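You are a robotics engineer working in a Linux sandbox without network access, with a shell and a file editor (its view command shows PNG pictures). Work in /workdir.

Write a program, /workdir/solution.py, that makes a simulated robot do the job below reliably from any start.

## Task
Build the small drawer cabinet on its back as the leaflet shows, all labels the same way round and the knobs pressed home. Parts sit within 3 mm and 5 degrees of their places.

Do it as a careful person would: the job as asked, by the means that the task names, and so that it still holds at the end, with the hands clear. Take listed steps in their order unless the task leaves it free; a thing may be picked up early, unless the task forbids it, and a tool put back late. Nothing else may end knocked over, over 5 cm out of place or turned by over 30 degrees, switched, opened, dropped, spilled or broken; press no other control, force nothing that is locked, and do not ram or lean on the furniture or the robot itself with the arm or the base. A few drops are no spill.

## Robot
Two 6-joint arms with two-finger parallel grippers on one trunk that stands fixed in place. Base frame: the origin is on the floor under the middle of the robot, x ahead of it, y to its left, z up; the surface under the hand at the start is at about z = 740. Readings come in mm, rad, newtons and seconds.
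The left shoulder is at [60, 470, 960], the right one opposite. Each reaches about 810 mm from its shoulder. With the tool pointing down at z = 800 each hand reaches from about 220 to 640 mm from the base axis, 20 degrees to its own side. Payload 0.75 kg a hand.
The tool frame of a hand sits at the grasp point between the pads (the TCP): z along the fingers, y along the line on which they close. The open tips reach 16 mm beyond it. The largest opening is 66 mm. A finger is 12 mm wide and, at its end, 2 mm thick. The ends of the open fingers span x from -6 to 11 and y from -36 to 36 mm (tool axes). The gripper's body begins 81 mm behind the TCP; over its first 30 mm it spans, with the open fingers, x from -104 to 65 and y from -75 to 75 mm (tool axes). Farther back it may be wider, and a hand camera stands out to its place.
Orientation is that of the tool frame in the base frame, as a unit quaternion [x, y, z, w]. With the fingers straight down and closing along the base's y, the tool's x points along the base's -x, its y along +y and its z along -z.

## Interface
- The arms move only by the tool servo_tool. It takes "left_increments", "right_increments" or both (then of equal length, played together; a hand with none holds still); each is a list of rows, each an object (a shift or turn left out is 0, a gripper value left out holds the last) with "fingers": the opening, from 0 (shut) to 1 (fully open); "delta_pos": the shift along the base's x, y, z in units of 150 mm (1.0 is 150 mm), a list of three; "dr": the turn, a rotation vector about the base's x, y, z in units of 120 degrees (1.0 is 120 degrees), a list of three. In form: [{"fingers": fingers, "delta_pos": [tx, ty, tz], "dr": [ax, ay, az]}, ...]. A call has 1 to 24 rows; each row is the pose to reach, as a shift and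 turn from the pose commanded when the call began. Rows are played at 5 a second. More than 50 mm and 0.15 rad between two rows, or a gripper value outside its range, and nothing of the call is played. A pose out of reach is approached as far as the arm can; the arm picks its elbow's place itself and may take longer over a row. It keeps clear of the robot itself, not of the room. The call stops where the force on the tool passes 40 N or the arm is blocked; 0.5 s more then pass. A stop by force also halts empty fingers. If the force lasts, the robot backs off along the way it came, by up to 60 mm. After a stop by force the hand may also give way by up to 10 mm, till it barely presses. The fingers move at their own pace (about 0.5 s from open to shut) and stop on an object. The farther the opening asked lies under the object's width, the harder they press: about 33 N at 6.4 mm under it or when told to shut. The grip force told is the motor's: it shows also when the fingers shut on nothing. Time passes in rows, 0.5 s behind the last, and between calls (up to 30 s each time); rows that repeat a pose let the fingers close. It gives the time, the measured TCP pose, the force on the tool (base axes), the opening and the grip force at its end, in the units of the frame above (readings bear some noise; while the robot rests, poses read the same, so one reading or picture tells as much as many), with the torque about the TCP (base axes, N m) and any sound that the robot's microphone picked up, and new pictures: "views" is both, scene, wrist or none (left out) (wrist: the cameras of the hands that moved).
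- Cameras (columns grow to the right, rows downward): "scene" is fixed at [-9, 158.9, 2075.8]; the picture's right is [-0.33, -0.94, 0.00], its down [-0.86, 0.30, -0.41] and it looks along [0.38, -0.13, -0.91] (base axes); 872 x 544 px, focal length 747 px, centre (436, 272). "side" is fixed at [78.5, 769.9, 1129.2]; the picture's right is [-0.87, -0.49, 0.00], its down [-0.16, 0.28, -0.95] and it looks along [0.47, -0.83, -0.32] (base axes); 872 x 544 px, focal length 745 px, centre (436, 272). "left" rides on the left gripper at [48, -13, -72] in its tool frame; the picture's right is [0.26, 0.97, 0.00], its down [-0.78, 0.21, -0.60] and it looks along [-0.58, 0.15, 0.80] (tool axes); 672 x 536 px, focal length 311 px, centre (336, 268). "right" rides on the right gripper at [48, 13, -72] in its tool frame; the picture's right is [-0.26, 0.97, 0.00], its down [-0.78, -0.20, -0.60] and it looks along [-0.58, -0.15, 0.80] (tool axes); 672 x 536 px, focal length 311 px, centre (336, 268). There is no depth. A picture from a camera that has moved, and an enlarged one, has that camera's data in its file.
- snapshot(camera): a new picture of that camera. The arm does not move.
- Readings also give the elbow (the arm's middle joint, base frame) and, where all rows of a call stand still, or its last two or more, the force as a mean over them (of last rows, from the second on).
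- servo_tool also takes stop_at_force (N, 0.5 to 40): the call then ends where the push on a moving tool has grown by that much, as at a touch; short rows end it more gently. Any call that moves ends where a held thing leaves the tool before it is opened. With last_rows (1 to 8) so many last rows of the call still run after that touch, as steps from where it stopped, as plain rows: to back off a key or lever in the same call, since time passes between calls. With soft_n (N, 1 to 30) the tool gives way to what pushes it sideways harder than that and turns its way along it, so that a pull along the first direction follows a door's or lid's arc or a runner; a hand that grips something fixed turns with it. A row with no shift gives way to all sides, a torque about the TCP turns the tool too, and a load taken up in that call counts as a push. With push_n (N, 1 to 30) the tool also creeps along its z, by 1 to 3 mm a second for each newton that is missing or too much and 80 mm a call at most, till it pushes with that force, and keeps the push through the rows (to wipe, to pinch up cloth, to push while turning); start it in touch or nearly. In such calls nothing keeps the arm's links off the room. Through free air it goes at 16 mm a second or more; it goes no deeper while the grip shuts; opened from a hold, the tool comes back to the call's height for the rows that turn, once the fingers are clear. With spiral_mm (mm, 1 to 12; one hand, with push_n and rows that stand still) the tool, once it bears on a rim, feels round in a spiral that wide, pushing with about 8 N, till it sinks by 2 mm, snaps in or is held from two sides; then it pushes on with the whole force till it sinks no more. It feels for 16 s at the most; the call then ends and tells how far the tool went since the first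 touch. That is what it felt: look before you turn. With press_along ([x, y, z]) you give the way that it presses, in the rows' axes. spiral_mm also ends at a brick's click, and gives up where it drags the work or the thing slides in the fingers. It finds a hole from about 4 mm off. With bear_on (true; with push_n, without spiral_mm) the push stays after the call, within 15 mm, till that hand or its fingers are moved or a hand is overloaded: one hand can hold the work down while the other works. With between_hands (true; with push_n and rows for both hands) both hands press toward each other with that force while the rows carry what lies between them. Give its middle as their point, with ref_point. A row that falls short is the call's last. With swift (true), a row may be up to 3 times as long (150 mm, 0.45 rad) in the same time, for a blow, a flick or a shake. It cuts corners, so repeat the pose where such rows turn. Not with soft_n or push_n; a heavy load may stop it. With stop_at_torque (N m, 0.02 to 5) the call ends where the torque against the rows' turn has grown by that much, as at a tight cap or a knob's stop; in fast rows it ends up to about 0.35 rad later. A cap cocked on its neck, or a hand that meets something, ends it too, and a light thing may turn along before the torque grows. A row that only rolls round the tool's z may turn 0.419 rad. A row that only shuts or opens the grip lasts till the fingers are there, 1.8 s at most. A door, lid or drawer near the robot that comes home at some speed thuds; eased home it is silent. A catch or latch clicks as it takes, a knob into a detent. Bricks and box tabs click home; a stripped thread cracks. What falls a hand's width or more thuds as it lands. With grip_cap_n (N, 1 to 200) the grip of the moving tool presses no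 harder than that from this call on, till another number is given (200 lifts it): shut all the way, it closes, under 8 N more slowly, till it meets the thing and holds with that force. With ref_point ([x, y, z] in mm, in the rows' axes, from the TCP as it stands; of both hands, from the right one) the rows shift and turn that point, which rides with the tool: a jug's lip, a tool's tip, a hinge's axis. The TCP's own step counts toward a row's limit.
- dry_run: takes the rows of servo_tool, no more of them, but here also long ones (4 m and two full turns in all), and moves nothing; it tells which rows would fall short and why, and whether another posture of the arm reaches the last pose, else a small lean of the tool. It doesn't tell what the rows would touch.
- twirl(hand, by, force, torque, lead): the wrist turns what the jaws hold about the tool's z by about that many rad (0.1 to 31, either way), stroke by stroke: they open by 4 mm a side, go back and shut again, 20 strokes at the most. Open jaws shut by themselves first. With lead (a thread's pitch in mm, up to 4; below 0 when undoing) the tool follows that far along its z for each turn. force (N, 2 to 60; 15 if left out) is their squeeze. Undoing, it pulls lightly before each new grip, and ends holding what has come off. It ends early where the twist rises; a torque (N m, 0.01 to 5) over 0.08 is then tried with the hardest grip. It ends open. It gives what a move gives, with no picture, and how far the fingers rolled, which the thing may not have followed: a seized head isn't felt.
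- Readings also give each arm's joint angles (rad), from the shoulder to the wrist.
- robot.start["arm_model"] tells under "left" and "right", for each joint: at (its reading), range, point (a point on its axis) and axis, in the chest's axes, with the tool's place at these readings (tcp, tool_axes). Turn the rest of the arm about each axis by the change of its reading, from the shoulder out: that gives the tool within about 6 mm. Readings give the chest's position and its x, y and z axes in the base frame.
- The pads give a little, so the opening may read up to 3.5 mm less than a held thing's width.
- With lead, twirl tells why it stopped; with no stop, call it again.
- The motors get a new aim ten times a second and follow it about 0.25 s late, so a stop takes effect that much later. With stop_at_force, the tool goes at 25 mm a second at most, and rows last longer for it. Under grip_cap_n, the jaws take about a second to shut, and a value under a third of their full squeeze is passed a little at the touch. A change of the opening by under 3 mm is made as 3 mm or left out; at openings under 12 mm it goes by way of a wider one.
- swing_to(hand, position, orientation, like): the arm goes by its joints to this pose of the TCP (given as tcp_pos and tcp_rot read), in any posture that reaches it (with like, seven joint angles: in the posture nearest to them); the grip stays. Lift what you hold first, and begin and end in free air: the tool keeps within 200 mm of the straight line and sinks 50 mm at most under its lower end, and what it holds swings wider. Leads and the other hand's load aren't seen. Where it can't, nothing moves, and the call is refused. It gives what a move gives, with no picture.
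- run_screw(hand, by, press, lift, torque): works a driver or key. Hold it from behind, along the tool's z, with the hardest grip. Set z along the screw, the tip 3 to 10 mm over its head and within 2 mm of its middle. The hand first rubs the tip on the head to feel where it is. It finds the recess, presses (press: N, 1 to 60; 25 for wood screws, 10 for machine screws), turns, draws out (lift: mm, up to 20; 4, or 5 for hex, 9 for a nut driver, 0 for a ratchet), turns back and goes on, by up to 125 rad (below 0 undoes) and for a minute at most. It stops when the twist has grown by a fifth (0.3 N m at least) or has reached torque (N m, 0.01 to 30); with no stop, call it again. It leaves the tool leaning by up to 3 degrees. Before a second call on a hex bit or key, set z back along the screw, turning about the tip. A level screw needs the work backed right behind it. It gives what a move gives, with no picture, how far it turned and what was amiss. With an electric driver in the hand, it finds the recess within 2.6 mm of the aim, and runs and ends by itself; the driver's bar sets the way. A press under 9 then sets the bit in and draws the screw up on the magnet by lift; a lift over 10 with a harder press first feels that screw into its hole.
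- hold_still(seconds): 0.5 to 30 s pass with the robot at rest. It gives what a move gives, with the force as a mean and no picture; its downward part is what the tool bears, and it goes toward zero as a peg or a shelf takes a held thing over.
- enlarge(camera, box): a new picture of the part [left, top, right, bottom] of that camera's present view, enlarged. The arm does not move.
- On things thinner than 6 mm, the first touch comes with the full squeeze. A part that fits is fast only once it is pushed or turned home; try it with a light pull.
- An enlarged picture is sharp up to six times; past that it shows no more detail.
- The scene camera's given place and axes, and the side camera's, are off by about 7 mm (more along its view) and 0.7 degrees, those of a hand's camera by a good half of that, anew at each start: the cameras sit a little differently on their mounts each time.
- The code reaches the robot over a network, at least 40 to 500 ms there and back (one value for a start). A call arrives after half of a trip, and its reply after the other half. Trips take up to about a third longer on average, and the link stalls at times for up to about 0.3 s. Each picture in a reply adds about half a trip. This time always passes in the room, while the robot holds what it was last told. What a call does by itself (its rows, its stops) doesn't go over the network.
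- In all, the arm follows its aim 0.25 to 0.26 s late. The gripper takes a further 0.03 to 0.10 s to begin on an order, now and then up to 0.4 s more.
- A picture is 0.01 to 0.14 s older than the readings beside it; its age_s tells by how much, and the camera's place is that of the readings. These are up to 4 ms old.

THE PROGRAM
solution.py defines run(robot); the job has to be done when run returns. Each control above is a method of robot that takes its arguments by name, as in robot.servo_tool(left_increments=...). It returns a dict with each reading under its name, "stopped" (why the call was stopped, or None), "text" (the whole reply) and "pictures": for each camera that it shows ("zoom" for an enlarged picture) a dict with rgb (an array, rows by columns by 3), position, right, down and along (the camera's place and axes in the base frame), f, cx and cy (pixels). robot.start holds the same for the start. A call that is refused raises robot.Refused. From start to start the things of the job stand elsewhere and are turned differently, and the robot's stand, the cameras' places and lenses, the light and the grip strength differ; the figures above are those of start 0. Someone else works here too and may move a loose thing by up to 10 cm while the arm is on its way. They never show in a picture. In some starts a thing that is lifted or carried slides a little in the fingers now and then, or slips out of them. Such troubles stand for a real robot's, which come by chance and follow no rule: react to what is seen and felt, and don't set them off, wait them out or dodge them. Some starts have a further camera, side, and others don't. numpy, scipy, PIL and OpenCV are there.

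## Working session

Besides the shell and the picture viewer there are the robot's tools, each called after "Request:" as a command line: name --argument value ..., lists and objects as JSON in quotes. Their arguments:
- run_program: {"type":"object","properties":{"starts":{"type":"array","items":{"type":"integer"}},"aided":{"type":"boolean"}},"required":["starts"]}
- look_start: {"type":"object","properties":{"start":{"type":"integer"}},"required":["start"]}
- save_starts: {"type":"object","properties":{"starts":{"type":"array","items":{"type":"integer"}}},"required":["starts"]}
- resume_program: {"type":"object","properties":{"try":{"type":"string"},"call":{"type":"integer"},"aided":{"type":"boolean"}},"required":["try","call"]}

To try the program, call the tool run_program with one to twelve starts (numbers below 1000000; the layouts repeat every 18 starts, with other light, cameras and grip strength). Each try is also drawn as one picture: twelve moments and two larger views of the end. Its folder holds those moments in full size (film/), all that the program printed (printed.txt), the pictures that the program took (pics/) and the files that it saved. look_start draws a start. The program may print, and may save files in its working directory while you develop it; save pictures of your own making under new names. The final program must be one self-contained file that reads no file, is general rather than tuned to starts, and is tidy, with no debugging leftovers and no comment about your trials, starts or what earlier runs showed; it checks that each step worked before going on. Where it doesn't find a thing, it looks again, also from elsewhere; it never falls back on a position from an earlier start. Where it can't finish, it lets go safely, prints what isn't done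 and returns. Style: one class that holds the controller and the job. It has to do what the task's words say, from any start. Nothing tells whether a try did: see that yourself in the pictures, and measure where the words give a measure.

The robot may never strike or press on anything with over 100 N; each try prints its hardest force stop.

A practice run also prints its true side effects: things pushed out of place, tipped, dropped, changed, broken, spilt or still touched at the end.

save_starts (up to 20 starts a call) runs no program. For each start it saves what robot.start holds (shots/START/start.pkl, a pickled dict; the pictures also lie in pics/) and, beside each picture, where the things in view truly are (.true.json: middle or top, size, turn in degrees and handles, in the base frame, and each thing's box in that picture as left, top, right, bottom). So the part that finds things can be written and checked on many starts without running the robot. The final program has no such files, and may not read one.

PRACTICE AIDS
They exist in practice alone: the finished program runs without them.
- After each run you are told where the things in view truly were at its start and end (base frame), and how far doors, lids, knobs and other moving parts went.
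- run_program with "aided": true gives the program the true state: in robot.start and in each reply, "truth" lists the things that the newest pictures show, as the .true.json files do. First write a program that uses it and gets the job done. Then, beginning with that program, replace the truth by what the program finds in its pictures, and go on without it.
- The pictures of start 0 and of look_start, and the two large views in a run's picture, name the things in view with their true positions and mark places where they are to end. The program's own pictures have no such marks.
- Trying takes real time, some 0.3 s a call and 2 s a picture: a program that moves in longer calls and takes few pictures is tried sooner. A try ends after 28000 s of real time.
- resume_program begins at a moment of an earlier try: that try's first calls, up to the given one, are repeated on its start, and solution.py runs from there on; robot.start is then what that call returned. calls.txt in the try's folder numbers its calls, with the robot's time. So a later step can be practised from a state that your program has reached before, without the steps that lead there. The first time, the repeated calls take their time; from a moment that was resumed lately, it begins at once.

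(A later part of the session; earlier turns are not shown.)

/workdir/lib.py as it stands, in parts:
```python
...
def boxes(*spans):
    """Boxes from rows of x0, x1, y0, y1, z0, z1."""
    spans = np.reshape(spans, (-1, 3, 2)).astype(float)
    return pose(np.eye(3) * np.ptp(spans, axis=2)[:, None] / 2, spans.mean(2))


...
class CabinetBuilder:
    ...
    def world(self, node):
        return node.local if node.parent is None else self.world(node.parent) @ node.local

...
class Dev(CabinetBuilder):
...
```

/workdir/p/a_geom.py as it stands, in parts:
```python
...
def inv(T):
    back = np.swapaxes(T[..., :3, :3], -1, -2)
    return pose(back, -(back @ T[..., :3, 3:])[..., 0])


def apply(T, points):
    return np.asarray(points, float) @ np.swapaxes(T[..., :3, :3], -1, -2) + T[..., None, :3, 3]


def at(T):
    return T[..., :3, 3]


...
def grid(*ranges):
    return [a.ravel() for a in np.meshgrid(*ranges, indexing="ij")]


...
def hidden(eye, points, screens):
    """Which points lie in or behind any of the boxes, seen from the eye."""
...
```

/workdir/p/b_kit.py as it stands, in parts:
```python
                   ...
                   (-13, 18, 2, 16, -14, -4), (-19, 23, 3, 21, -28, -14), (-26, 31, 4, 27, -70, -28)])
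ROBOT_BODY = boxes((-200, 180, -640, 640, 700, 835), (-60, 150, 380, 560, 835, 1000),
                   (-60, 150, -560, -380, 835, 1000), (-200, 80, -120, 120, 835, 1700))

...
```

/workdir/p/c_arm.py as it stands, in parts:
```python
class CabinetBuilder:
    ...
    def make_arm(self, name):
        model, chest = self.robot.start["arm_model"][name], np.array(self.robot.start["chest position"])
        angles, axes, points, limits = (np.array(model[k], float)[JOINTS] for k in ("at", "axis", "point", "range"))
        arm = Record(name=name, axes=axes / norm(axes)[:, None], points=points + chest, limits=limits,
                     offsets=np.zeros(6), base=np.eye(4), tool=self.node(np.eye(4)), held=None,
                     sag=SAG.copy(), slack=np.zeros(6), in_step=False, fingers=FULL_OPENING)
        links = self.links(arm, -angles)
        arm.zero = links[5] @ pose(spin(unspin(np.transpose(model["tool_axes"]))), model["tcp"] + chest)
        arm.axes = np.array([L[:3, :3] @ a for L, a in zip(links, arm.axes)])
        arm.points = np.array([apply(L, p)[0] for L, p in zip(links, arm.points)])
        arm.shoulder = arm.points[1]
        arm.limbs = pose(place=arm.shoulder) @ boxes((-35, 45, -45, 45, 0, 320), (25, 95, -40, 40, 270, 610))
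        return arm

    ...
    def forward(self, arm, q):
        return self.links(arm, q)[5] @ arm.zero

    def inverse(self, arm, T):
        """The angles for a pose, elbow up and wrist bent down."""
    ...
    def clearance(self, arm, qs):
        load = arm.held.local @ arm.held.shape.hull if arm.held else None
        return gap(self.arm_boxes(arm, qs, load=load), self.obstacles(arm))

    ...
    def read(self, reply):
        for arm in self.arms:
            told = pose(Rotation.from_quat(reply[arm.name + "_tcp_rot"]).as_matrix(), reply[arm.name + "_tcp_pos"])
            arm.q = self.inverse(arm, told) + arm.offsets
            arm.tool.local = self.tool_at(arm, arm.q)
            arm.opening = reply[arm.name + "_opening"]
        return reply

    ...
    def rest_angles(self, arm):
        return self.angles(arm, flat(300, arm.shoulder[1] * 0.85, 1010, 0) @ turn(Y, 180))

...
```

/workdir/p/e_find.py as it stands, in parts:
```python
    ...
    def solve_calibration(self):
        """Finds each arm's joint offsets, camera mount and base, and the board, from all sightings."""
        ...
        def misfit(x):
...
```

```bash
            pixels = np.clip(self.project(arm.lens, arm.tool.local @ arm.mount, points), 0, arm.frame)
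            share = max(((np.ptp(pixels, axis=0) + 30) / arm.frame).max(), 0.25)
        if share < 0.85:
            size = arm.frame * share
            corner = np.clip((pixels.min(0) + pixels.max(0) - size) / 2, 0, arm.frame - size)
            box = np.r_[corner, corner + size].astype(int).tolist()
            picture = self.robot.enlarge(camera=arm.name, box=box)["pictures"]["zoom"]
        else:
            picture = self.robot.snapshot(camera=arm.name)["pictures"][arm.name]
        told = self.inverse(arm, self.camera_pose(picture) @ inv(arm.told_mount))
        arm.q = told + arm.offsets
        arm.tool.local = self.tool_at(arm, arm.q)
        lens = self.lens(picture)
        zoom = lens[0, 0] / arm.lens[0, 0]
        rgb = np.asarray(picture["rgb"], np.uint8)
        arms = [np.delete(self.arm_boxes(arm, arm.q), -4, 0), self.arm_boxes(self.other(arm), self.other(arm).q)]
        return self.node(arm.tool.local @ arm.mount, rgb=rgb, lens=lens, zoom=zoom, told=told,
                         smooth=cv2.GaussianBlur(rgb.astype(np.float32), (0, 0), 0.7),
                         screens=grown(np.concatenate(arms), 1.0))

    def look(self, arm, points, azimuths=range(0, 360, 30), elevations=(55, 70, 85), distances=(220, 280),
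             cost=None, share=0.8, zoom=False):
        """Takes the hand's camera to where it sees most of these points, and returns its view."""
        centre = (points.min(0) + points.max(0)) / 2
        azimuth, elevation, distance, roll = grid(azimuths, elevations, distances, range(0, 360, 20))
        cameras = (flat(*centre, azimuth) @ turn(Y, 90 - elevation) @ shift(z=distance)
                   @ turn(X, 180) @ turn(Z, roll) @ turn(X, -19))
        qs = self.angles(arm, cameras @ inv(arm.mount))
        pixels = self.project(arm.lens, cameras, points)
        framed = ((pixels > 12) & (pixels < arm.frame - 12)).all(-1)
        costs = (abs(qs - arm.q) * (1, 1, 1, 0.5, 0.5, 0.25)).sum(1) if cost is None else cost(qs, cameras)
        costs = costs + 3 * (1 - framed.mean(1)) - 0.5 * self.ease(arm, qs)
        options = np.nonzero((self.ease(arm, qs) > 0.05) & (framed.mean(1) >= share))[0]
        options = options[np.argsort(costs[options])][:400]
        solid = [self.world(t) @ t.shape.solid for t in self.things]
        solid.append(self.arm_boxes(self.other(arm), self.other(arm).q))
        ranked = []
        for k in options[self.clearance(arm, qs[options]) > 20] if len(options) else ():
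            screens = np.concatenate(solid + [np.delete(self.arm_boxes(arm, qs[k]), -4, 0)])
            seen = (framed[k] & ~hidden(at(cameras[k]), points, screens)).mean()
            if seen >= share:
                ranked.append((costs[k] - 3 * seen, k))
            if len(ranked) >= 25:
                break
        for _, k in sorted(ranked)[:3]:
            if self.route(arm, qs[k]) is not None:
                self.travel(arm, qs[k])
                return self.shoot(arm, points if zoom else None)
        return None

    # ------------------------------------------------------------------------ fitting edges

    def edge_samples(self, view, thing, screens, width):
        """Searches the picture across each visible bit of the thing's edges."""
        camera, shape, T = self.world(view), thing.shape, self.world(thing)
        points = apply(T, shape.points)
        pixels = self.project(view.lens, camera, points)
        keep = np.nonzero(((pixels > 3) & (pixels < np.array(view.rgb.shape[1::-1]) - 4)).all(1))[0]
        keep = keep[~hidden(at(camera), points[keep], screens)]
        if not len(keep):
            return None
        points, pixels = points[keep], pixels[keep]
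        along, bright = (self.project(view.lens, camera, points + 0.1 * d[keep] @ T[:3, :3].T) - pixels
                         for d in (shape.along, shape.bright))
        along /= norm(along)[:, None] + 1e-12
        across = along[:, ::-1] * (1, -1)
        sign = np.sign((bright * across).sum(1))[:, None]
        steps = np.arange(-width - 1, width + 2)
        profile = 0
        for aside in (-1.5, 0, 1.5):
            line = (pixels[:, None] + steps[:, None] * across[:, None] + aside * along[:, None]).astype(np.float32)
            profile = profile + cv2.remap(view.smooth, line, None, cv2.INTER_LINEAR, borderMode=cv2.BORDER_REPLICATE)
        slope = (profile[:, 2:] - profile[:, :-2]) / 6
        slope = np.where(sign != 0, np.maximum(slope.mean(2) * sign, 0), np.sqrt((slope ** 2).mean(2)))
        before, after = np.roll(slope, 1, 1), np.roll(slope, -1, 1)
        peak = (slope >= before) & (slope > after) & (slope > 2.5)
        peak[:, [0, -1]] = False
        place = steps[1:-1] + peak * 0.5 * (before - after) / np.minimum(before - 2 * slope + after, -1e-6)
        index = np.arange(2 * width + 1)
        lower = np.maximum.accumulate(np.where(peak, index, -999), 1)
        upper = np.minimum.accumulate(np.where(peak, index, 999)[:, ::-1], 1)[:, ::-1]
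        nearest = np.clip(np.where(index - lower <= upper - index, lower, upper), 0, 2 * width)
        local = apply(inv(camera), points)
        pull = np.c_[across, -(across * local[:, :2]).sum(1) / local[:, 2]] * view.lens[0, 0] / local[:, 2:]
        return Record(view=view, thing=thing, index=keep, points=points, pull=pull @ camera[:3, :3].T,
                      place=np.take_along_axis(place, nearest, 1),
                      weight=np.take_along_axis(peak * slope / (slope + 10), nearest, 1))

    def fit(self, views, things, free, rounds=NEAR):
        """Moves the free nodes, given with their freedoms, until the things' edges match the views.

        Leaves in each thing the share of its visible edges that match, and returns the information matrix.
        """
        priors = [node.local for node, _ in free]
        sigma = np.concatenate([s for _, s in free])
        stiffness = np.diag(sigma ** -2.0)
        everything = self.things + [t for t in things if not any(t is o for o in self.things)]
        for thing in things:
            thing.match, thing.shown = 0.0, 0
        for width, guesses, spread, tolerances in rounds:
            solid = np.concatenate([self.world(t) @ t.shape.solid for t in everything])
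            found = [self.edge_samples(v, t, np.concatenate([solid, v.screens]), width) for v in views for t in things]
            found = [s for s in found if s]
            if not found:
                return stiffness
            J = np.vstack([np.hstack([
                (self.rides_on(s.thing, node) - self.rides_on(s.view, node))
                * np.hstack([s.pull @ T[:3, :3], np.cross(s.points - at(T), s.pull) @ T[:3, :3]])
                for node, T in ((n, self.world(n)) for n, _ in free)]) for s in found])
            place, weight = np.vstack([s.place for s in found]), np.vstack([s.weight for s in found])
            prior = np.concatenate([untwist(inv(node.local) @ p) for (node, _), p in zip(free, priors)])
            x = self.random.normal(size=(guesses, len(sigma))) * sigma * spread * (np.arange(guesses) > 0)[:, None]
            for tolerance in tolerances + (None,):
                moved = x @ J.T
                cell = np.arange(len(J)), np.clip(np.rint(moved).astype(int) + width, 0, 2 * width)
                miss, strength = place[cell] - moved, weight[cell]
                if tolerance:
                    w = strength * np.maximum(0, 1 - (miss / tolerance) ** 2) ** 2 / (tolerance ** 2 / 4 + 0.25)
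                    information = np.array([(J.T * row) @ J for row in w]) + stiffness
                    x = x + np.linalg.solve(information, ((w * miss) @ J + (prior - x) @ stiffness)[..., None])[..., 0]
            agreement = strength * np.maximum(0, 1 - (miss / tolerances[-1]) ** 2)
            best = (agreement.sum(1) - 0.5 * (((x - prior) / sigma) ** 2).sum(1)).argmax()
            for (node, _), six in zip(free, x[best].reshape(-1, 6)):
                node.local = node.local @ twist(six)
        owners = np.concatenate([[id(s.thing)] * len(s.points) for s in found])
        for thing in things:
            hits = agreement[best][owners == id(thing)] > 0.1
            thing.match, thing.shown = hits.sum() / max(len(hits), 1), len(hits)
        return information[best]

    # ------------------------------------------------------------------------ searching

    def veiled(self, view, image, screens):
        """The image with what these boxes cover marked as unknown."""
        mask = np.zeros(image.shape[:2], np.uint8)
        corners = apply(inv(self.world(view)) @ screens, CUBE)
        for box in corners[corners[..., 2].min(1) > 3]:
            pixels = box @ view.lens.T
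            cv2.fillConvexPoly(mask, cv2.convexHull((pixels[:, :2] / pixels[:, 2:]).astype(np.int32)), 1)
        return np.where(mask, np.nan, image).astype(np.float32)

    def brightness(self, view, blur):
        red = cv2.GaussianBlur(view.smooth[..., 0], (0, 0), blur * view.zoom)
        return self.veiled(view, 2.5 * np.log(red + 10), view.screens)

    def lookup(self, view, image, poses, points):
        """The image's values where the points of each pose appear."""
        cameras = (view.lens @ (inv(self.world(view)) @ poses)[:, :3]).astype(np.float32)
        rays = (cameras.reshape(-1, 4) @ np.c_[points, np.ones(len(points))].T.astype(np.float32))
        rays = rays.reshape(len(poses), 3, -1)
        depth = np.maximum(rays[:, 2], 1)
        return cv2.remap(image, rays[:, 0] / depth, rays[:, 1] / depth, cv2.INTER_NEAREST, borderValue=np.nan)

    def contrast(self, views, images, poses, pairs):
        """For each pose, how much brighter the first point of each pair is than the second (-1 to 1)."""
        total = np.zeros(len(poses))
        for view, image in zip(views, images):
            for k in range(0, len(poses), 8000):
                values = self.lookup(view, image, poses[k:k + 8000], pairs.reshape(-1, 3))
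                total[k:k + 8000] += np.nansum(np.clip(values[:, ::2] - values[:, 1::2], -1, 1), 1)
        return total / len(pairs) / len(views)

    def climb(self, score, T, sigma, rounds=5, count=200):
        """Improves a pose by random steps that shrink."""
        for k in range(rounds):
            steps = self.random.normal(size=(count, 6)) * sigma * 0.7 ** k
            steps[0] = 0
            values = score(T @ twist(steps))
            T = T @ twist(steps[values.argmax()])
        return T, values.max()

    def peaks(self, score, poses, sigma, count, apart=25.0):
        """The best few distinct poses, improved, with their scores, best first."""
        values, found = score(poses), []
        for _ in range(count):
            best = poses[values.argmax()]
            values[(norm(at(poses) - at(best)) < apart) & (norm((poses - best)[:, :3, 0]) < 0.4)] = -np.inf
            found.append(self.climb(score, best, sigma))
        return sorted(found, key=lambda f: -f[1])

EOF
cat > p/e_find.py <<'EOF'
    # ------------------------------------------------------------------------ calibration

    def search_board(self, view):
        """Poses at which the board may lie in this view, best first."""
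        pairs = [((x, s * 92, 12), (x, s * 107, 12)) for x in range(-80, 81, 16) for s in (-1, 1)]
        for y, s in zip(*grid(range(-80, 81, 20), (-1, 1))):
            pairs += [((s * 106, y, 12), (s * 119, y, 12)), ((s * 84, y, 12), (s * GROOVE_X, y, 12))]
        pairs, images = np.array(pairs, float), [self.brightness(view, 2.5)]
        x, y, angle = grid(range(250, 680, 8), range(-280, 220, 8), range(0, 180, 6))
        found = self.peaks(lambda poses: self.contrast([view], images, poses, pairs),
                           flat(x, y, TABLE, angle), freedom(6, 0.04, 8), 4)
        return [T for T, _ in found]

    def sight_board(self, arm, view, guesses, rounds):
        """Measures the camera's pose against the board, as one more fact for the calibration."""
        best, kept = None, self.board.local
        for T in guesses:
            self.board.local = T
            camera = view.local
            information = self.fit([view], [self.board], [(view, freedom(8, 0.03))], rounds)
            if self.board.match > 0.6 and self.board.shown > 150 and (best is None or self.board.match > best[0]):
                best = self.board.match, T, inv(T) @ view.local, information
            view.local = camera
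        self.board.local = kept
        if best is None:
            return False
        _, T, seen, information = best
        if not self.sightings:
            self.board.local = flat(*at(T)[:2], TABLE, heading(T[:3, 0]))
        elif T[:3, 0] @ kept[:3, 0] < 0:
            seen = turn(Z, 180) @ seen
        spread = 0.25 * np.linalg.inv(information) + np.diag(freedom(0.3, 0.0012) ** 2)
        self.sightings.append(Record(arm=arm, told=view.told, seen=seen,
                                     weights=np.linalg.inv(np.linalg.cholesky(spread))))
        self.solve_calibration()
        return True

    def solve_calibration(self):
        """Finds each arm's joint offsets, camera mount and base, and the board, from all sightings."""
        sigma = np.tile(np.r_[[0.03] * 6, freedom(2.5, 0.007, 4), freedom(0.7, 0.002, 2, 0.003)], 2)
        board = self.board.local

        def unpack(x, arm):
            offsets, mount, base = (x[3:] * sigma).reshape(2, 3, 6)[int(arm is self.right)]
            about = pose(place=arm.shoulder)
            return offsets, arm.told_mount @ twist(mount), about @ twist(base) @ inv(about)

        def misfit(x):
            out = [x[3:]]
            for arm in self.arms:
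                own = [s for s in self.sightings if s.arm is arm]
                if own:
                    offsets, mount, base = unpack(x, arm)
                    cameras = base @ self.forward(arm, np.array([s.told for s in own]) + offsets) @ mount
                    seen = board @ flat(x[0], x[1], 0, x[2]) @ np.array([s.seen for s in own])
                    out += [s.weights @ e for s, e in zip(own, untwist(inv(seen) @ cameras))]
            return np.concatenate(out)

        x = least_squares(misfit, np.zeros(39), loss="soft_l1", f_scale=3.0, max_nfev=30).x
        self.board.local = board @ flat(x[0], x[1], 0, x[2])
        for arm in self.arms:
            told, aim = arm.q - arm.offsets, arm.aim - arm.offsets
            arm.offsets, arm.mount, arm.base = unpack(x, arm)
            arm.q, arm.aim = told + arm.offsets, aim + arm.offsets
            arm.tool.local = self.tool_at(arm, arm.q)
        return misfit(x)

    def calibrate(self):
        """The arms are degrees off their readings: each looks at the board from many postures."""
        self.board = self.add_thing("board", BOARD, flat(450, -40, TABLE, 0))
        for arm in self.arms:
            self.park(self.other(arm))
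            tried, seen = [], 0
            while seen < 8 and len(tried) < 16:
                points = apply(self.board.local @ shift(z=1), BOARD.points[::8])
                if tried:
                    def cost(qs, cameras):
                        return -3 * norm((qs[:, None] - np.array(tried)) * (2, 1.5, 1, 1, 1, 0.5)).min(1)
                    view = self.look(arm, points, elevations=(45, 60, 75, 88), distances=(220, 270, 330),
                                     cost=cost, share=0.6)
                else:
                    view = self.look(arm, points, elevations=(65, 75), distances=(330,), share=0.6)
                tried.append(arm.q)
                if view and (seen and self.sight_board(arm, view, [self.board.local], WIDE)
                             or self.sight_board(arm, view, self.search_board(view), WIDE)):
                    seen += 1
            if seen < 4:
                raise Setback(f"the {arm.name} camera does not find the board")

EOF
python - <<'EOF'
import re
s=open('/workdir/p/d_see.py').read()
s=s.replace('''        picture = self.robot.start["pictures"][arm.name] if arm.lens is None else None
        if picture:
            arm.lens, arm.frame = self.lens(picture), np.array(picture["rgb"].shape[1::-1])
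''','')
open('/workdir/p/d_see.py','w').write(s)
s=open('/workdir/p/c_arm.py').read()
s=s.replace('''            arm.aim = arm.q
            arm.sent = arm.q + arm.sag
            arm.told_mount = inv(self.forward(arm, arm.q)) @ self.camera_pose(robot.start["pictures"][arm.name])
            arm.mount = arm.told_mount
''','''            picture = robot.start["pictures"][arm.name]
            arm.aim, arm.sent = arm.q, arm.q + arm.sag
            arm.mount = arm.told_mount = inv(arm.tool.local) @ self.camera_pose(picture)
            arm.lens, arm.frame = self.lens(picture), np.array(picture["rgb"].shape[1::-1])
''')
s=s.replace('''        goal = self.rest_angles(arm)
        path =''','''        if not arm.in_step:
            self.resync(arm)
        goal = self.rest_angles(arm)
        path =''')
open('/workdir/p/c_arm.py','w').write(s)
EOF
cat > p/z_run.py <<'EOF'

def run(robot):
    CabinetBuilder(robot).build()
EOF
cat > devkit.py <<'EOF'


# ============================================================================ DEV ONLY
import pickle, time, os, traceback, glob
np.set_printoptions(precision=2, suppress=True, linewidth=200)
class Spy:
    def __init__(s, robot, n=0):
        s.r, s.start, s.Refused, s.n, s.log, s.truth, s.clock = robot, robot.start, robot.Refused, n, [], {}, 0
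        s.note(robot.start)
    def note(s, r):
        s.clock = r.get('clock', s.clock)
        if r.get('truth'): s.truth = r['truth']
    def __getattr__(s, name):
        def call(**kw):
            s.n += 1
            r = getattr(s.r, name)(**kw); s.note(r)
            s.log.append(dict(n=s.n, name=name, r={k: v for k, v in r.items() if k not in ('pictures', 'arm_model')}))
            if r.get('stopped'): print(f'[{s.n}] STOPPED', r['stopped'])
            for line in r['text'].split('\n'):
                if line.strip() and line.split(':')[0] not in r and 'picture' not in line and not r.get('stopped'): print(f'[{s.n}] text:', line[:200])
            return r
        return call
def strip(v):
    d = dict(vars(v)); d.pop('smooth', None); d['rgb'] = cv2.imencode('.png', d['rgb'])[1]; d['local'] = d['local'] if d['parent'] is None else d['parent'].local @ d['local']; d['parent'] = None; return d
def unstrip(d):
    v = Record(**d); v.rgb = cv2.imdecode(d['rgb'], 1); v.smooth = cv2.GaussianBlur(v.rgb.astype(np.float32), (0, 0), 0.7); return v
def montage(name, ims, nc=2, sc=1.0):
    ims = [cv2.resize(i, None, fx=sc, fy=sc, interpolation=cv2.INTER_AREA) if sc != 1 else i for i in ims]
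    h = max(i.shape[0] for i in ims); w = max(i.shape[1] for i in ims); W = np.zeros((h * ((len(ims) + nc - 1) // nc), w * nc, 3), np.uint8)
    for k, i in enumerate(ims): W[(k // nc) * h:(k // nc) * h + i.shape[0], (k % nc) * w:(k % nc) * w + i.shape[1]] = i
    cv2.imwrite(name, W[..., ::-1])
SHAPES = {k: v for k, v in list(globals().items()) if isinstance(v, Record) and hasattr(v, 'hull')}
class Pk(pickle.Pickler):
    def persistent_id(s, o):
        for k, v in SHAPES.items():
            if o is v: return ('shape', k)
    def reducer_override(s, o):
        return NotImplemented
class Upk(pickle.Unpickler):
    def persistent_load(s, p): return SHAPES[p[1]]
class Dev(CabinetBuilder):
    def say(s, *a): print(f'[{s.robot.n} t={s.robot.clock:.0f} cpu={time.process_time():.0f}]', *a, flush=True)
    def checkpoint(s, name, **extra):
        d = {k: v for k, v in vars(s).items() if k != 'robot'}; d['_n'] = s.robot.n; d['_x'] = extra; d['_truth'] = s.robot.truth
        with open(f'ck_{name}.pkl', 'wb') as f: Pk(f).dump(d)
        s.say('checkpoint', name)
    @classmethod
    def restore(cls, path, robot=None):
        s = cls.__new__(cls); s.__dict__.update(Upk(open(path, 'rb')).load())
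        s.robot = Spy(robot, s._n) if robot else Record(n=0, clock=0)
        return s
    def draw(s, view, things=None, scale=1, screens=False):
        im = cv2.resize(view.rgb, None, fx=scale, fy=scale, interpolation=cv2.INTER_CUBIC)
        things = s.things if things is None else things
        solid = np.concatenate([s.world(t) @ t.shape.solid for t in list(s.things) + list(things)] + [view.screens])
        for t in things:
            e = s.edge_samples(view, t, solid, 3)
            if e:
                ok = (abs(e.place[:, 3]) < 1.3) & (e.weight[:, 3] > 0)
                for p, o in zip(s.project(view.lens, s.world(view), e.points), ok):
                    cv2.circle(im, tuple(int(((c + .5) * scale - .5) * 16) for c in p), 14, (255, 0, 255) if o else (0, 255, 255), -1, cv2.LINE_AA, 4)
        if screens:
            for box in apply(inv(s.world(view)) @ view.screens, CUBE):
                if box[:, 2].min() > 3:
                    p = box @ view.lens.T; cv2.polylines(im, [cv2.convexHull((p[:, :2] / p[:, 2:] * scale).astype(np.int32))], True, (255, 128, 0), 1)
        return im
def run(robot):
    d = Dev.restore(RESUME, robot) if RESUME else Dev(Spy(robot))
    try: experiment(d)
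    except Exception: traceback.print_exc(); d.say('FAILED'); d.checkpoint('fail')
    pickle.dump(d.robot.log, open('log.pkl', 'wb'))
RESUME = None
EOF
cat > mk.sh <<'EOF'
#!/bin/bash
# mk.sh [experiment file] [resume checkpoint]: builds lib.py (offline) and solution.py
cd /workdir
cat p/[a-y]_*.py devkit.py > lib.py
if [ -z "$1" ]; then cat p/[a-z]_*.py > solution.py; else cat lib.py "$1" > solution.py; fi
if [ -n "$2" ]; then echo "RESUME = '/workdir/$2'" >> solution.py; python -c "
from lib import *
print('resume at call', Dev.restore('$2')._n)"; fi
python -m py_compile solution.py
EOF
chmod +x mk.sh; mkdir -p x; cat > x/cal.py <<'EOF'
def experiment(d):
    views=[]; orig=d.sight_board
    def sb(arm,view,g,r):
        ok=orig(arm,view,g,r); d.say(arm.name,ok,len(g),round(d.board.match,2),d.board.shown,'q',arm.q,'off',arm.offsets*1000,at(d.board.local)); view.local=d.tool_at(arm,view.told+arm.offsets)@arm.mount
        views.append(d.draw(view,screens=True)); return ok
    d.sight_board=sb
    try: d.calibrate()
    finally:
        del d.sight_board; montage('cal.png',views,4,0.7)
    r=d.solve_calibration(); print('prior',r[:36]); print(r[36:].reshape(-1,6))
    d.checkpoint('cal')
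EOF
./mk.sh x/cal.py && python - <<'EOF'
from lib import *
st=pickle.load(open('shots/0/start.pkl','rb'))
d=Dev(Record(start=st))
for a in d.arms:
    print(a.q, np.array(st[a.name+'_joint angles'])[JOINTS], at(a.tool.local), st[a.name+'_tcp_pos']); print(a.axes,a.points,a.zero,a.mount)
    q=np.random.rand(1000,6)*[1,1,1.5,2,1.5,5]+[0,-.5,.5,-1,.3,-2.5]; print(abs(d.inverse(a,d.forward(a,q))-q).max(0)*1000)
    t=time.time(); print(d.clearance(a,q).min(),time.time()-t, d.clearance(a,a.q[None]), d.rest_angles(a))
EOF
```

```text
[0.96 0.53 0.9  0.   1.73 0.95] [0.96 0.53 0.9  0.   1.73 0.95] [ 346.18   63.9  1030.1 ] [346.2, 63.9, 1030.1]
[[ 0.  0. -1.]
 [ 0.  1. -0.]
 [ 0.  1.  0.]
 [ 0. -0. -1.]
 [-0.  1. -0.]
 [-0. -0. -1.]] [[  60.2   470.1   912.  ]
 [  60.2   470.1   960.1 ]
 [ 119.75  470.09 1260.16]
 [ 119.76  470.11 1460.09]
 [ 119.78  470.06 1560.14]
 [ 119.8   470.07 1664.85]] [[   1.      0.     -0.    119.73]
 [  -0.      1.     -0.    470.11]
 [   0.      0.      1.   1759.87]
 [   0.      0.      0.      1.  ]] [[  0.26  -0.78  -0.58  48.63]
 [  0.97   0.21   0.15 -13.07]
 [  0.    -0.6    0.8  -72.31]
 [  0.     0.     0.     1.  ]]
[3790.23 1888.57 1803.53 3878.45 1941.65 5524.59]
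-87.58828810999047 0.07993817329406738 [-62.66] [ 0.29 -0.34  2.09  0.    1.39  0.29]
[0.69 0.06 1.68 0.   1.41 0.69] [0.69 0.06 1.68 0.   1.41 0.69] [ 346.33 -233.28 1004.4 ] [346.3, -233.3, 1004.4]
[[ 0.  0.  1.]
 [ 0.  1. -0.]
 [ 0.  1.  0.]
 [-0.  0.  1.]
 [ 0.  1. -0.]
 [-0.  0.  1.]] [[  60.2  -469.9   912.1 ]
 [  60.2  -469.9   960.1 ]
 [ 119.75 -469.89 1260.13]
 [ 119.73 -469.86 1460.12]
 [ 119.78 -469.84 1560.12]
 [ 119.81 -469.91 1664.83]] [[   1.     -0.     -0.    119.68]
 [   0.      1.      0.   -469.86]
 [   0.     -0.      1.   1759.84]
 [   0.      0.      0.      1.  ]] [[ -0.26  -0.78  -0.58  48.15]
 [  0.97  -0.2   -0.16  12.94]
 [  0.    -0.6    0.8  -71.59]
 [  0.     0.     0.     1.  ]]
[4000.86 2806.41 1800.67 3879.47 2807.45 4691.27]
-93.815699400695 0.06007027626037598 [-42.66] [ 0.29 -0.34  2.09  0.    1.39  0.28]
```

```bash
cd /workdir && python - <<'EOF'
s=open('p/b_kit.py').read()
s=s.replace('''ROBOT_BODY = boxes((-200, 180, -640, 640, 700, 835), (-60, 150, 380, 560, 835, 1000),
                   (-60, 150, -560, -380, 835, 1000), (-200, 80, -120, 120, 835, 1700))''','''ROBOT_BODY = boxes((-200, 180, -640, 640, 700, 835), (-60, 150, 380, 560, 835, 910),
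                   (-60, 150, -560, -380, 835, 910), (-200, 60, -120, 120, 835, 1700))''')
open('p/b_kit.py','w').write(s)
s=open('p/c_arm.py').read()
s=s.replace("boxes((-35, 45, -45, 45, 0, 320),","boxes((-35, 45, -45, 45, 80, 320),")
open('p/c_arm.py','w').write(s)
EOF
./mk.sh x/cal.py && python - <<'EOF'
from lib import *
st=pickle.load(open('shots/0/start.pkl','rb'))
d=Dev(Record(start=st))
for a in d.arms:
    q=np.random.rand(1000,6)*[1,.8,1.5,2,1.5,5]+[0,0,.5,-1,.3,-2.5]; print(abs(d.inverse(a,d.forward(a,q))-q).max(0)*1000)
    t=time.time(); print(d.clearance(a,q).min(),time.time()-t, d.clearance(a,a.q[None]), d.clearance(a,d.rest_angles(a)[None]))
EOF
```

```text
[4122.68 1907.22 1802.43 2666.64 2739.53 5552.79]
-174.19528886682588 0.08271479606628418 [40.] [40.]
[3605.46 2795.79 2226.99 3154.77 2016.54 5440.9 ]
-166.3557746530091 0.06466054916381836 [40.] [40.]
```

Request:
run_program --starts '[0]' --aided true

```text
start 0: the program ran to its end; ended at 117 s after 43 calls; force stops 0; side effects: none; picture: runs/013_start0/film.png
truly, at the start (base frame, mm): grooved back board middle [500.0, -9.0, 746.0], turned -81.0 degrees; housed side panel middle [470.0, 347.0, 796.0], turned 0.0 degrees; housed side panel middle [470.0, 203.0, 796.0], turned 0.0 degrees; slotted panel middle [470.0, 239.0, 792.0], turned 0.0 degrees; short upright middle [470.0, 311.0, 792.0], turned 0.0 degrees; plain panel middle [470.0, 383.0, 792.0], turned 0.0 degrees; plain panel middle [470.0, 275.0, 792.0], turned 0.0 degrees; plain panel middle [470.0, 167.0, 792.0], turned 0.0 degrees; red drawer box middle [551.0, -303.0, 796.0], turned -1.0 degrees; yellow drawer box middle [431.0, -216.0, 796.0], turned 179.0 degrees; green drawer box middle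 [429.0, -301.0, 796.0], turned -1.0 degrees; blue drawer box middle [553.0, -218.0, 796.0], turned -1.0 degrees; wide drawer box middle [540.0, -413.0, 796.0], turned 173.0 degrees; wooden knob middle [328.0, -68.0, 748.0], turned 19.0 degrees; wooden knob middle [338.0, -250.0, 758.0], turned 89.0 degrees; wooden knob middle [337.0, -300.0, 758.0], turned 89.0 degrees
truly, at the end (base frame, mm): grooved back board middle [500.0, -9.0, 746.0], turned -81.0 degrees; housed side panel middle [470.0, 347.0, 796.0], turned 0.0 degrees; housed side panel middle [470.0, 203.0, 796.0], turned 0.0 degrees; slotted panel middle [470.0, 239.0, 792.0], turned 0.0 degrees; short upright middle [470.0, 311.0, 792.0], turned 0.0 degrees; plain panel middle [470.0, 383.0, 792.0], turned 0.0 degrees; plain panel middle [470.0, 275.0, 792.0], turned 0.0 degrees; plain panel middle [470.0, 167.0, 792.0], turned 0.0 degrees; red drawer box middle [551.0, -303.0, 796.0], turned -1.0 degrees; yellow drawer box middle [431.0, -216.0, 796.0], turned 179.0 degrees; green drawer box middle [429.0, -301.0, 796.0], turned -1.0 degrees; blue drawer box middle [553.0, -218.0, 796.0], turned -1.0 degrees; wide drawer box middle [540.0, -413.0, 796.0], turned 173.0 degrees; wooden knob middle [328.0, -68.0, 748.0], turned 19.0 degrees; wooden knob middle [338.0, -250.0, 758.0], turned 89.0 degrees; wooden knob middle [337.0, -300.0, 758.0], turned 89.0 degrees
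t=53 cpu=3] left False 4 0.23 262 q [-0.55  0.42  1.34 -0.26  1.96 -2.66] off [0. 0. 0. 0. 0. 0.] [450. -40. 740.]
[22 t=61 cpu=3] left False 4 0.55 73 q [-0.45  0.    1.42  0.17  1.93  0.37] off [0. 0. 0. 0. 0. 0.] [450. -40. 740.]
[24 t=66 cpu=3] left False 4 0.31 193 q [ 1.11 -0.58  1.68  0.01  1.97  2.07] off [0. 0. 0. 0. 0. 0.] [450. -40. 740.]
[27 t=74 cpu=4] left False 4 0.34 168 q [ 0.84 -0.39  2.    0.34  1.9  -0.84] off [0. 0. 0. 0. 0. 0.] [450. -40. 740.]
[29 t=78 cpu=4] left False 4 0.22 216 q [ 0.33  0.45  1.3  -0.04  2.02 -2.3 ] off [0. 0. 0. 0. 0. 0.] [450. -40. 740.]
[32 t=88 cpu=5] left False 4 0.71 104 q [1.19 0.22 1.04 0.07 1.9  1.83] off [0. 0. 0. 0. 0. 0.] [450. -40. 740.]
[34 t=92 cpu=5] left True 4 1.0 282 q [0.43 0.27 1.11 0.37 2.06 0.09] off [ 0.   -6.2  -2.96  3.99  3.41  0.01] [500.28 -13.27 740.  ]
[36 t=98 cpu=5] left False 1 0.0 0 q [ 1.86 -0.59  1.81 -0.03  1.76  2.09] off [ 0.   -6.2  -2.96  3.99  3.41  0.01] [500.28 -13.27 740.  ]
[36 t=98 cpu=6] left True 4 0.51 116 q [ 2.01 -0.89  2.25 -0.13  1.67  2.66] off [ 149.3  -299.37  430.67  -97.63  -85.13  562.31] [493.58   6.13 740.  ]
[38 t=104 cpu=6] left False 1 0.0 0 q [ 0.04 -1.2   2.62  0.04  1.81 -1.3 ] off [ 149.3  -299.37  430.67  -97.63  -85.13  562.31] [493.58   6.13 740.  ]
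[38 t=104 cpu=6] left False 4 0.35 75 q [ 0.04 -1.2   2.62  0.04  1.81 -1.3 ] off [ 149.3  -299.37  430.67  -97.63  -85.13  562.31] [493.58   6.13 740.  ]
[41 t=113 cpu=6] left False 1 0.0 0 q [ 1.26 -0.03  1.9  -0.28  1.49  3.08] off [ 149.3  -299.37  430.67  -97.63  -85.13  562.31] [493.58   6.13 740.  ]
[41 t=113 cpu=7] left False 4 0.03 117 q [ 1.26 -0.03  1.9  -0.28  1.49  3.08] off [ 149.3  -299.37  430.67  -97.63  -85.13  562.31] [493.58   6.13 740.  ]
[43 t=116 cpu=7] left False 1 0.0 0 q [ 0.78  0.33  1.4  -0.27  1.62  3.11] off [ 149.3  -299.37  430.67  -97.63  -85.13  562.31] [493.58   6.13 740.  ]
[43 t=116 cpu=7] left False 4 0.18 124 q [ 0.78  0.33  1.4  -0.27  1.62  3.11] off [ 149.3  -299.37  430.67  -97.63  -85.13  562.31] [493.58   6.13 740.  ]
Traceback (most recent call last):
  File "solution.py", line 863, in run
    try: experiment(d)
         ~~~~~~~~~~^^^
  File "solution.py", line 873, in experiment
    try: d.calibrate()
         ~~~~~~~~~~~^^
  File "solution.py", line 793, in calibrate
    raise Setback(f"the {arm.name} camera does not find the board")
<run_path>.Setback: the left camera does not find the board
[43 t=116 cpu=7] FAILED
[43 t=116 cpu=7] checkpoint fail
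```

View /workdir/runs/013_start0/cal.png

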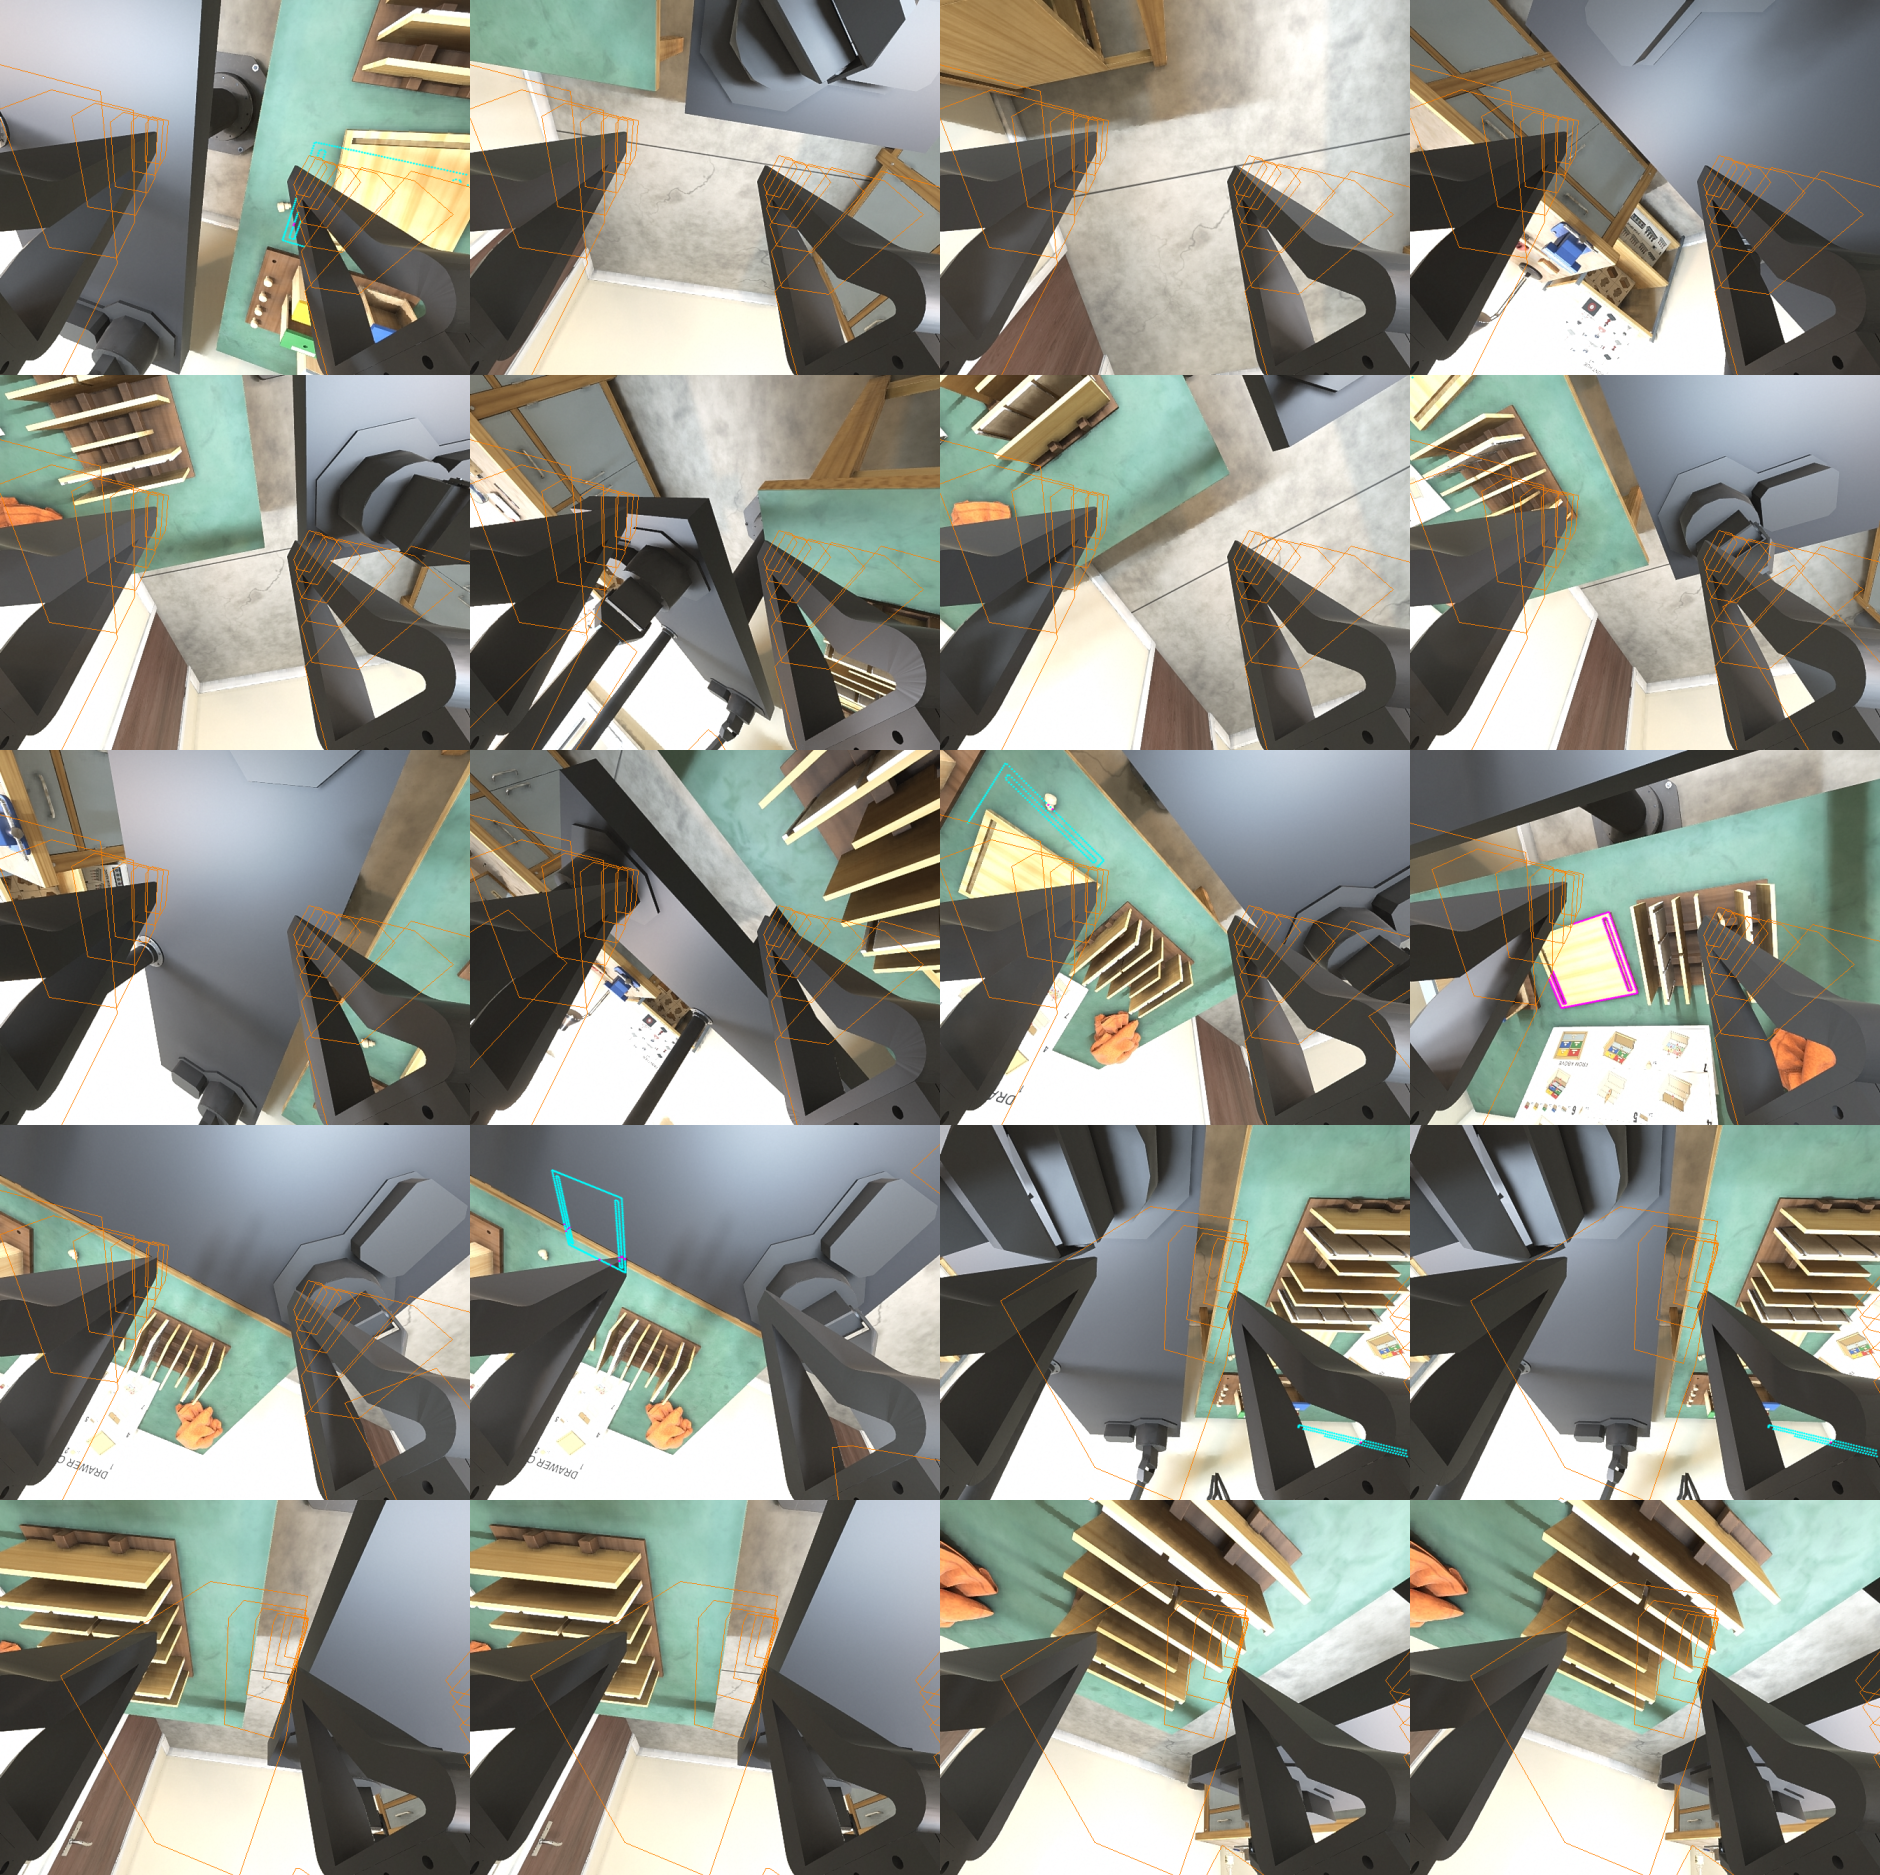

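```bash
cd /workdir && head -12 runs/013_start0/printed.txt; python - <<'EOF'
from lib import *
st=pickle.load(open('shots/0/start.pkl','rb'))
d=Dev(Record(start=st))
for a in d.arms:
    q=np.random.rand(1000,6)*[1,.8,1.5,2,1.5,5]+[0,0,.5,-1,.3,-2.5]; e=abs(d.inverse(a,d.forward(a,q))-q); print(np.median(e,0)*1000); print(q[e.max(1)>.1][:5],(e.max(1)>.1).mean())
EOF
```

```text
[5 t=9 cpu=1] left False 4 0.25 356 q [ 1.    0.5   0.98  0.14  1.95 -0.66] off [0. 0. 0. 0. 0. 0.] [450. -40. 740.]
[8 t=18 cpu=1] left False 4 0.0 0 q [-0.85 -0.84  2.01  0.06  1.94  0.64] off [0. 0. 0. 0. 0. 0.] [450. -40. 740.]
[10 t=23 cpu=1] left False 4 0.0 0 q [-0.98  0.8   0.59  0.13  2.09  0.22] off [0. 0. 0. 0. 0. 0.] [450. -40. 740.]
[13 t=35 cpu=2] left False 4 0.0 0 q [ 1.84 -0.67  2.03  0.38  1.88 -0.66] off [0. 0. 0. 0. 0. 0.] [450. -40. 740.]
[16 t=44 cpu=2] left False 4 0.59 76 q [ 0.37 -0.23  1.6   0.06  1.83  1.52] off [0. 0. 0. 0. 0. 0.] [450. -40. 740.]
[19 t=53 cpu=3] left False 4 0.23 262 q [-0.55  0.42  1.34 -0.26  1.96 -2.66] off [0. 0. 0. 0. 0. 0.] [450. -40. 740.]
[22 t=61 cpu=3] left False 4 0.55 73 q [-0.45  0.    1.42  0.17  1.93  0.37] off [0. 0. 0. 0. 0. 0.] [450. -40. 740.]
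[24 t=66 cpu=3] left False 4 0.31 193 q [ 1.11 -0.58  1.68  0.01  1.97  2.07] off [0. 0. 0. 0. 0. 0.] [450. -40. 740.]
[27 t=74 cpu=4] left False 4 0.34 168 q [ 0.84 -0.39  2.    0.34  1.9  -0.84] off [0. 0. 0. 0. 0. 0.] [450. -40. 740.]
[29 t=78 cpu=4] left False 4 0.22 216 q [ 0.33  0.45  1.3  -0.04  2.02 -2.3 ] off [0. 0. 0. 0. 0. 0.] [450. -40. 740.]
[32 t=88 cpu=5] left False 4 0.71 104 q [1.19 0.22 1.04 0.07 1.9  1.83] off [0. 0. 0. 0. 0. 0.] [450. -40. 740.]
[34 t=92 cpu=5] left True 4 1.0 282 q [0.43 0.27 1.11 0.37 2.06 0.09] off [ 0.   -6.2  -2.96  3.99  3.41  0.01] [500.28 -13.27 740.  ]
[1967.07 1127.23  984.16  384.84  943.27 1790.46]
[[ 0.92  0.02  1.52  0.97  1.    0.57]
 [ 0.96  0.26  0.62  0.65  1.21 -2.45]
 [ 0.99  0.47  1.45  0.91  0.97 -0.64]
 [ 0.26  0.69  0.98  0.57  1.22  0.09]
 [ 0.6   0.29  1.26  0.23  0.49  0.12]] 0.998
[1575.63  770.52 1065.9   489.12 1021.65 1268.03]
[[ 0.05  0.    1.81 -0.08  0.38  1.31]
 [ 1.    0.15  1.29  0.84  0.89  2.12]
 [ 0.41  0.62  1.74  0.07  0.49  0.61]
 [ 0.24  0.27  1.28 -0.22  0.34  0.22]
 [ 0.17  0.45  1.9  -0.5   1.77  0.76]] 0.999
```

```bash
cd /workdir && python - <<'EOF'
s=open('p/a_geom.py').read()
s=s.replace("return np.asarray(points, float) @ np.swapaxes","return np.atleast_2d(points) @ np.swapaxes")
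open('p/a_geom.py','w').write(s)
s=open('p/d_see.py').read()
a=s.index('        mask = np.zeros(image.shape[:2], np.uint8)'); b=s.index('    def brightness')
s=s[:a]+'''        height, width = image.shape[:2]
        v, u = grid(np.arange(0, height, 4) + 1.5, np.arange(0, width, 4) + 1.5)
        camera = self.world(view)
        far = apply(camera, 900 * np.c_[u, v, np.ones(len(u))] @ np.linalg.inv(view.lens).T)
        mask = hidden(at(camera), far, screens).reshape(-(-height // 4), -1).repeat(4, 0).repeat(4, 1)
        mask = cv2.dilate(mask[:height, :width].astype(np.uint8), np.ones((5, 5), np.uint8))
        return np.where(mask, np.nan, image).astype(np.float32)

'''+s[b:]
open('p/d_see.py','w').write(s)
s=open('p/e_find.py').read()
s=s.replace('''        self.solve_calibration()
        return True
''','''        if self.solve_calibration() is None:
            self.sightings.pop()
            return False
        return True
''')
s=s.replace('''        x = least_squares(misfit, np.zeros(39), loss="soft_l1", f_scale=3.0, max_nfev=30).x
''','''        x = least_squares(misfit, np.zeros(39), max_nfev=30).x
        if abs(misfit(x)).max() > 6:
            return None
''')
open('p/e_find.py','w').write(s)
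EOF
./mk.sh x/cal.py; python - <<'EOF'
from lib import *
st=pickle.load(open('shots/0/start.pkl','rb'))
d=Dev(Record(start=st))
for a in d.arms:
    q=np.random.rand(1000,6)*[1,.8,1.5,2,1.5,5]+[0,0,.5,-1,.3,-2.5]; e=abs(d.inverse(a,d.forward(a,q))-q); print(np.median(e,0)*1000,e.max(0)*1000)
EOF
```

```text
[0.07 0.03 0.09 0.08 0.03 0.13] [0.27 0.29 0.67 0.53 0.21 0.61]
[0.1  0.13 0.3  0.13 0.16 0.16] [0.71 1.31 2.63 1.72 1.45 1.67]
```

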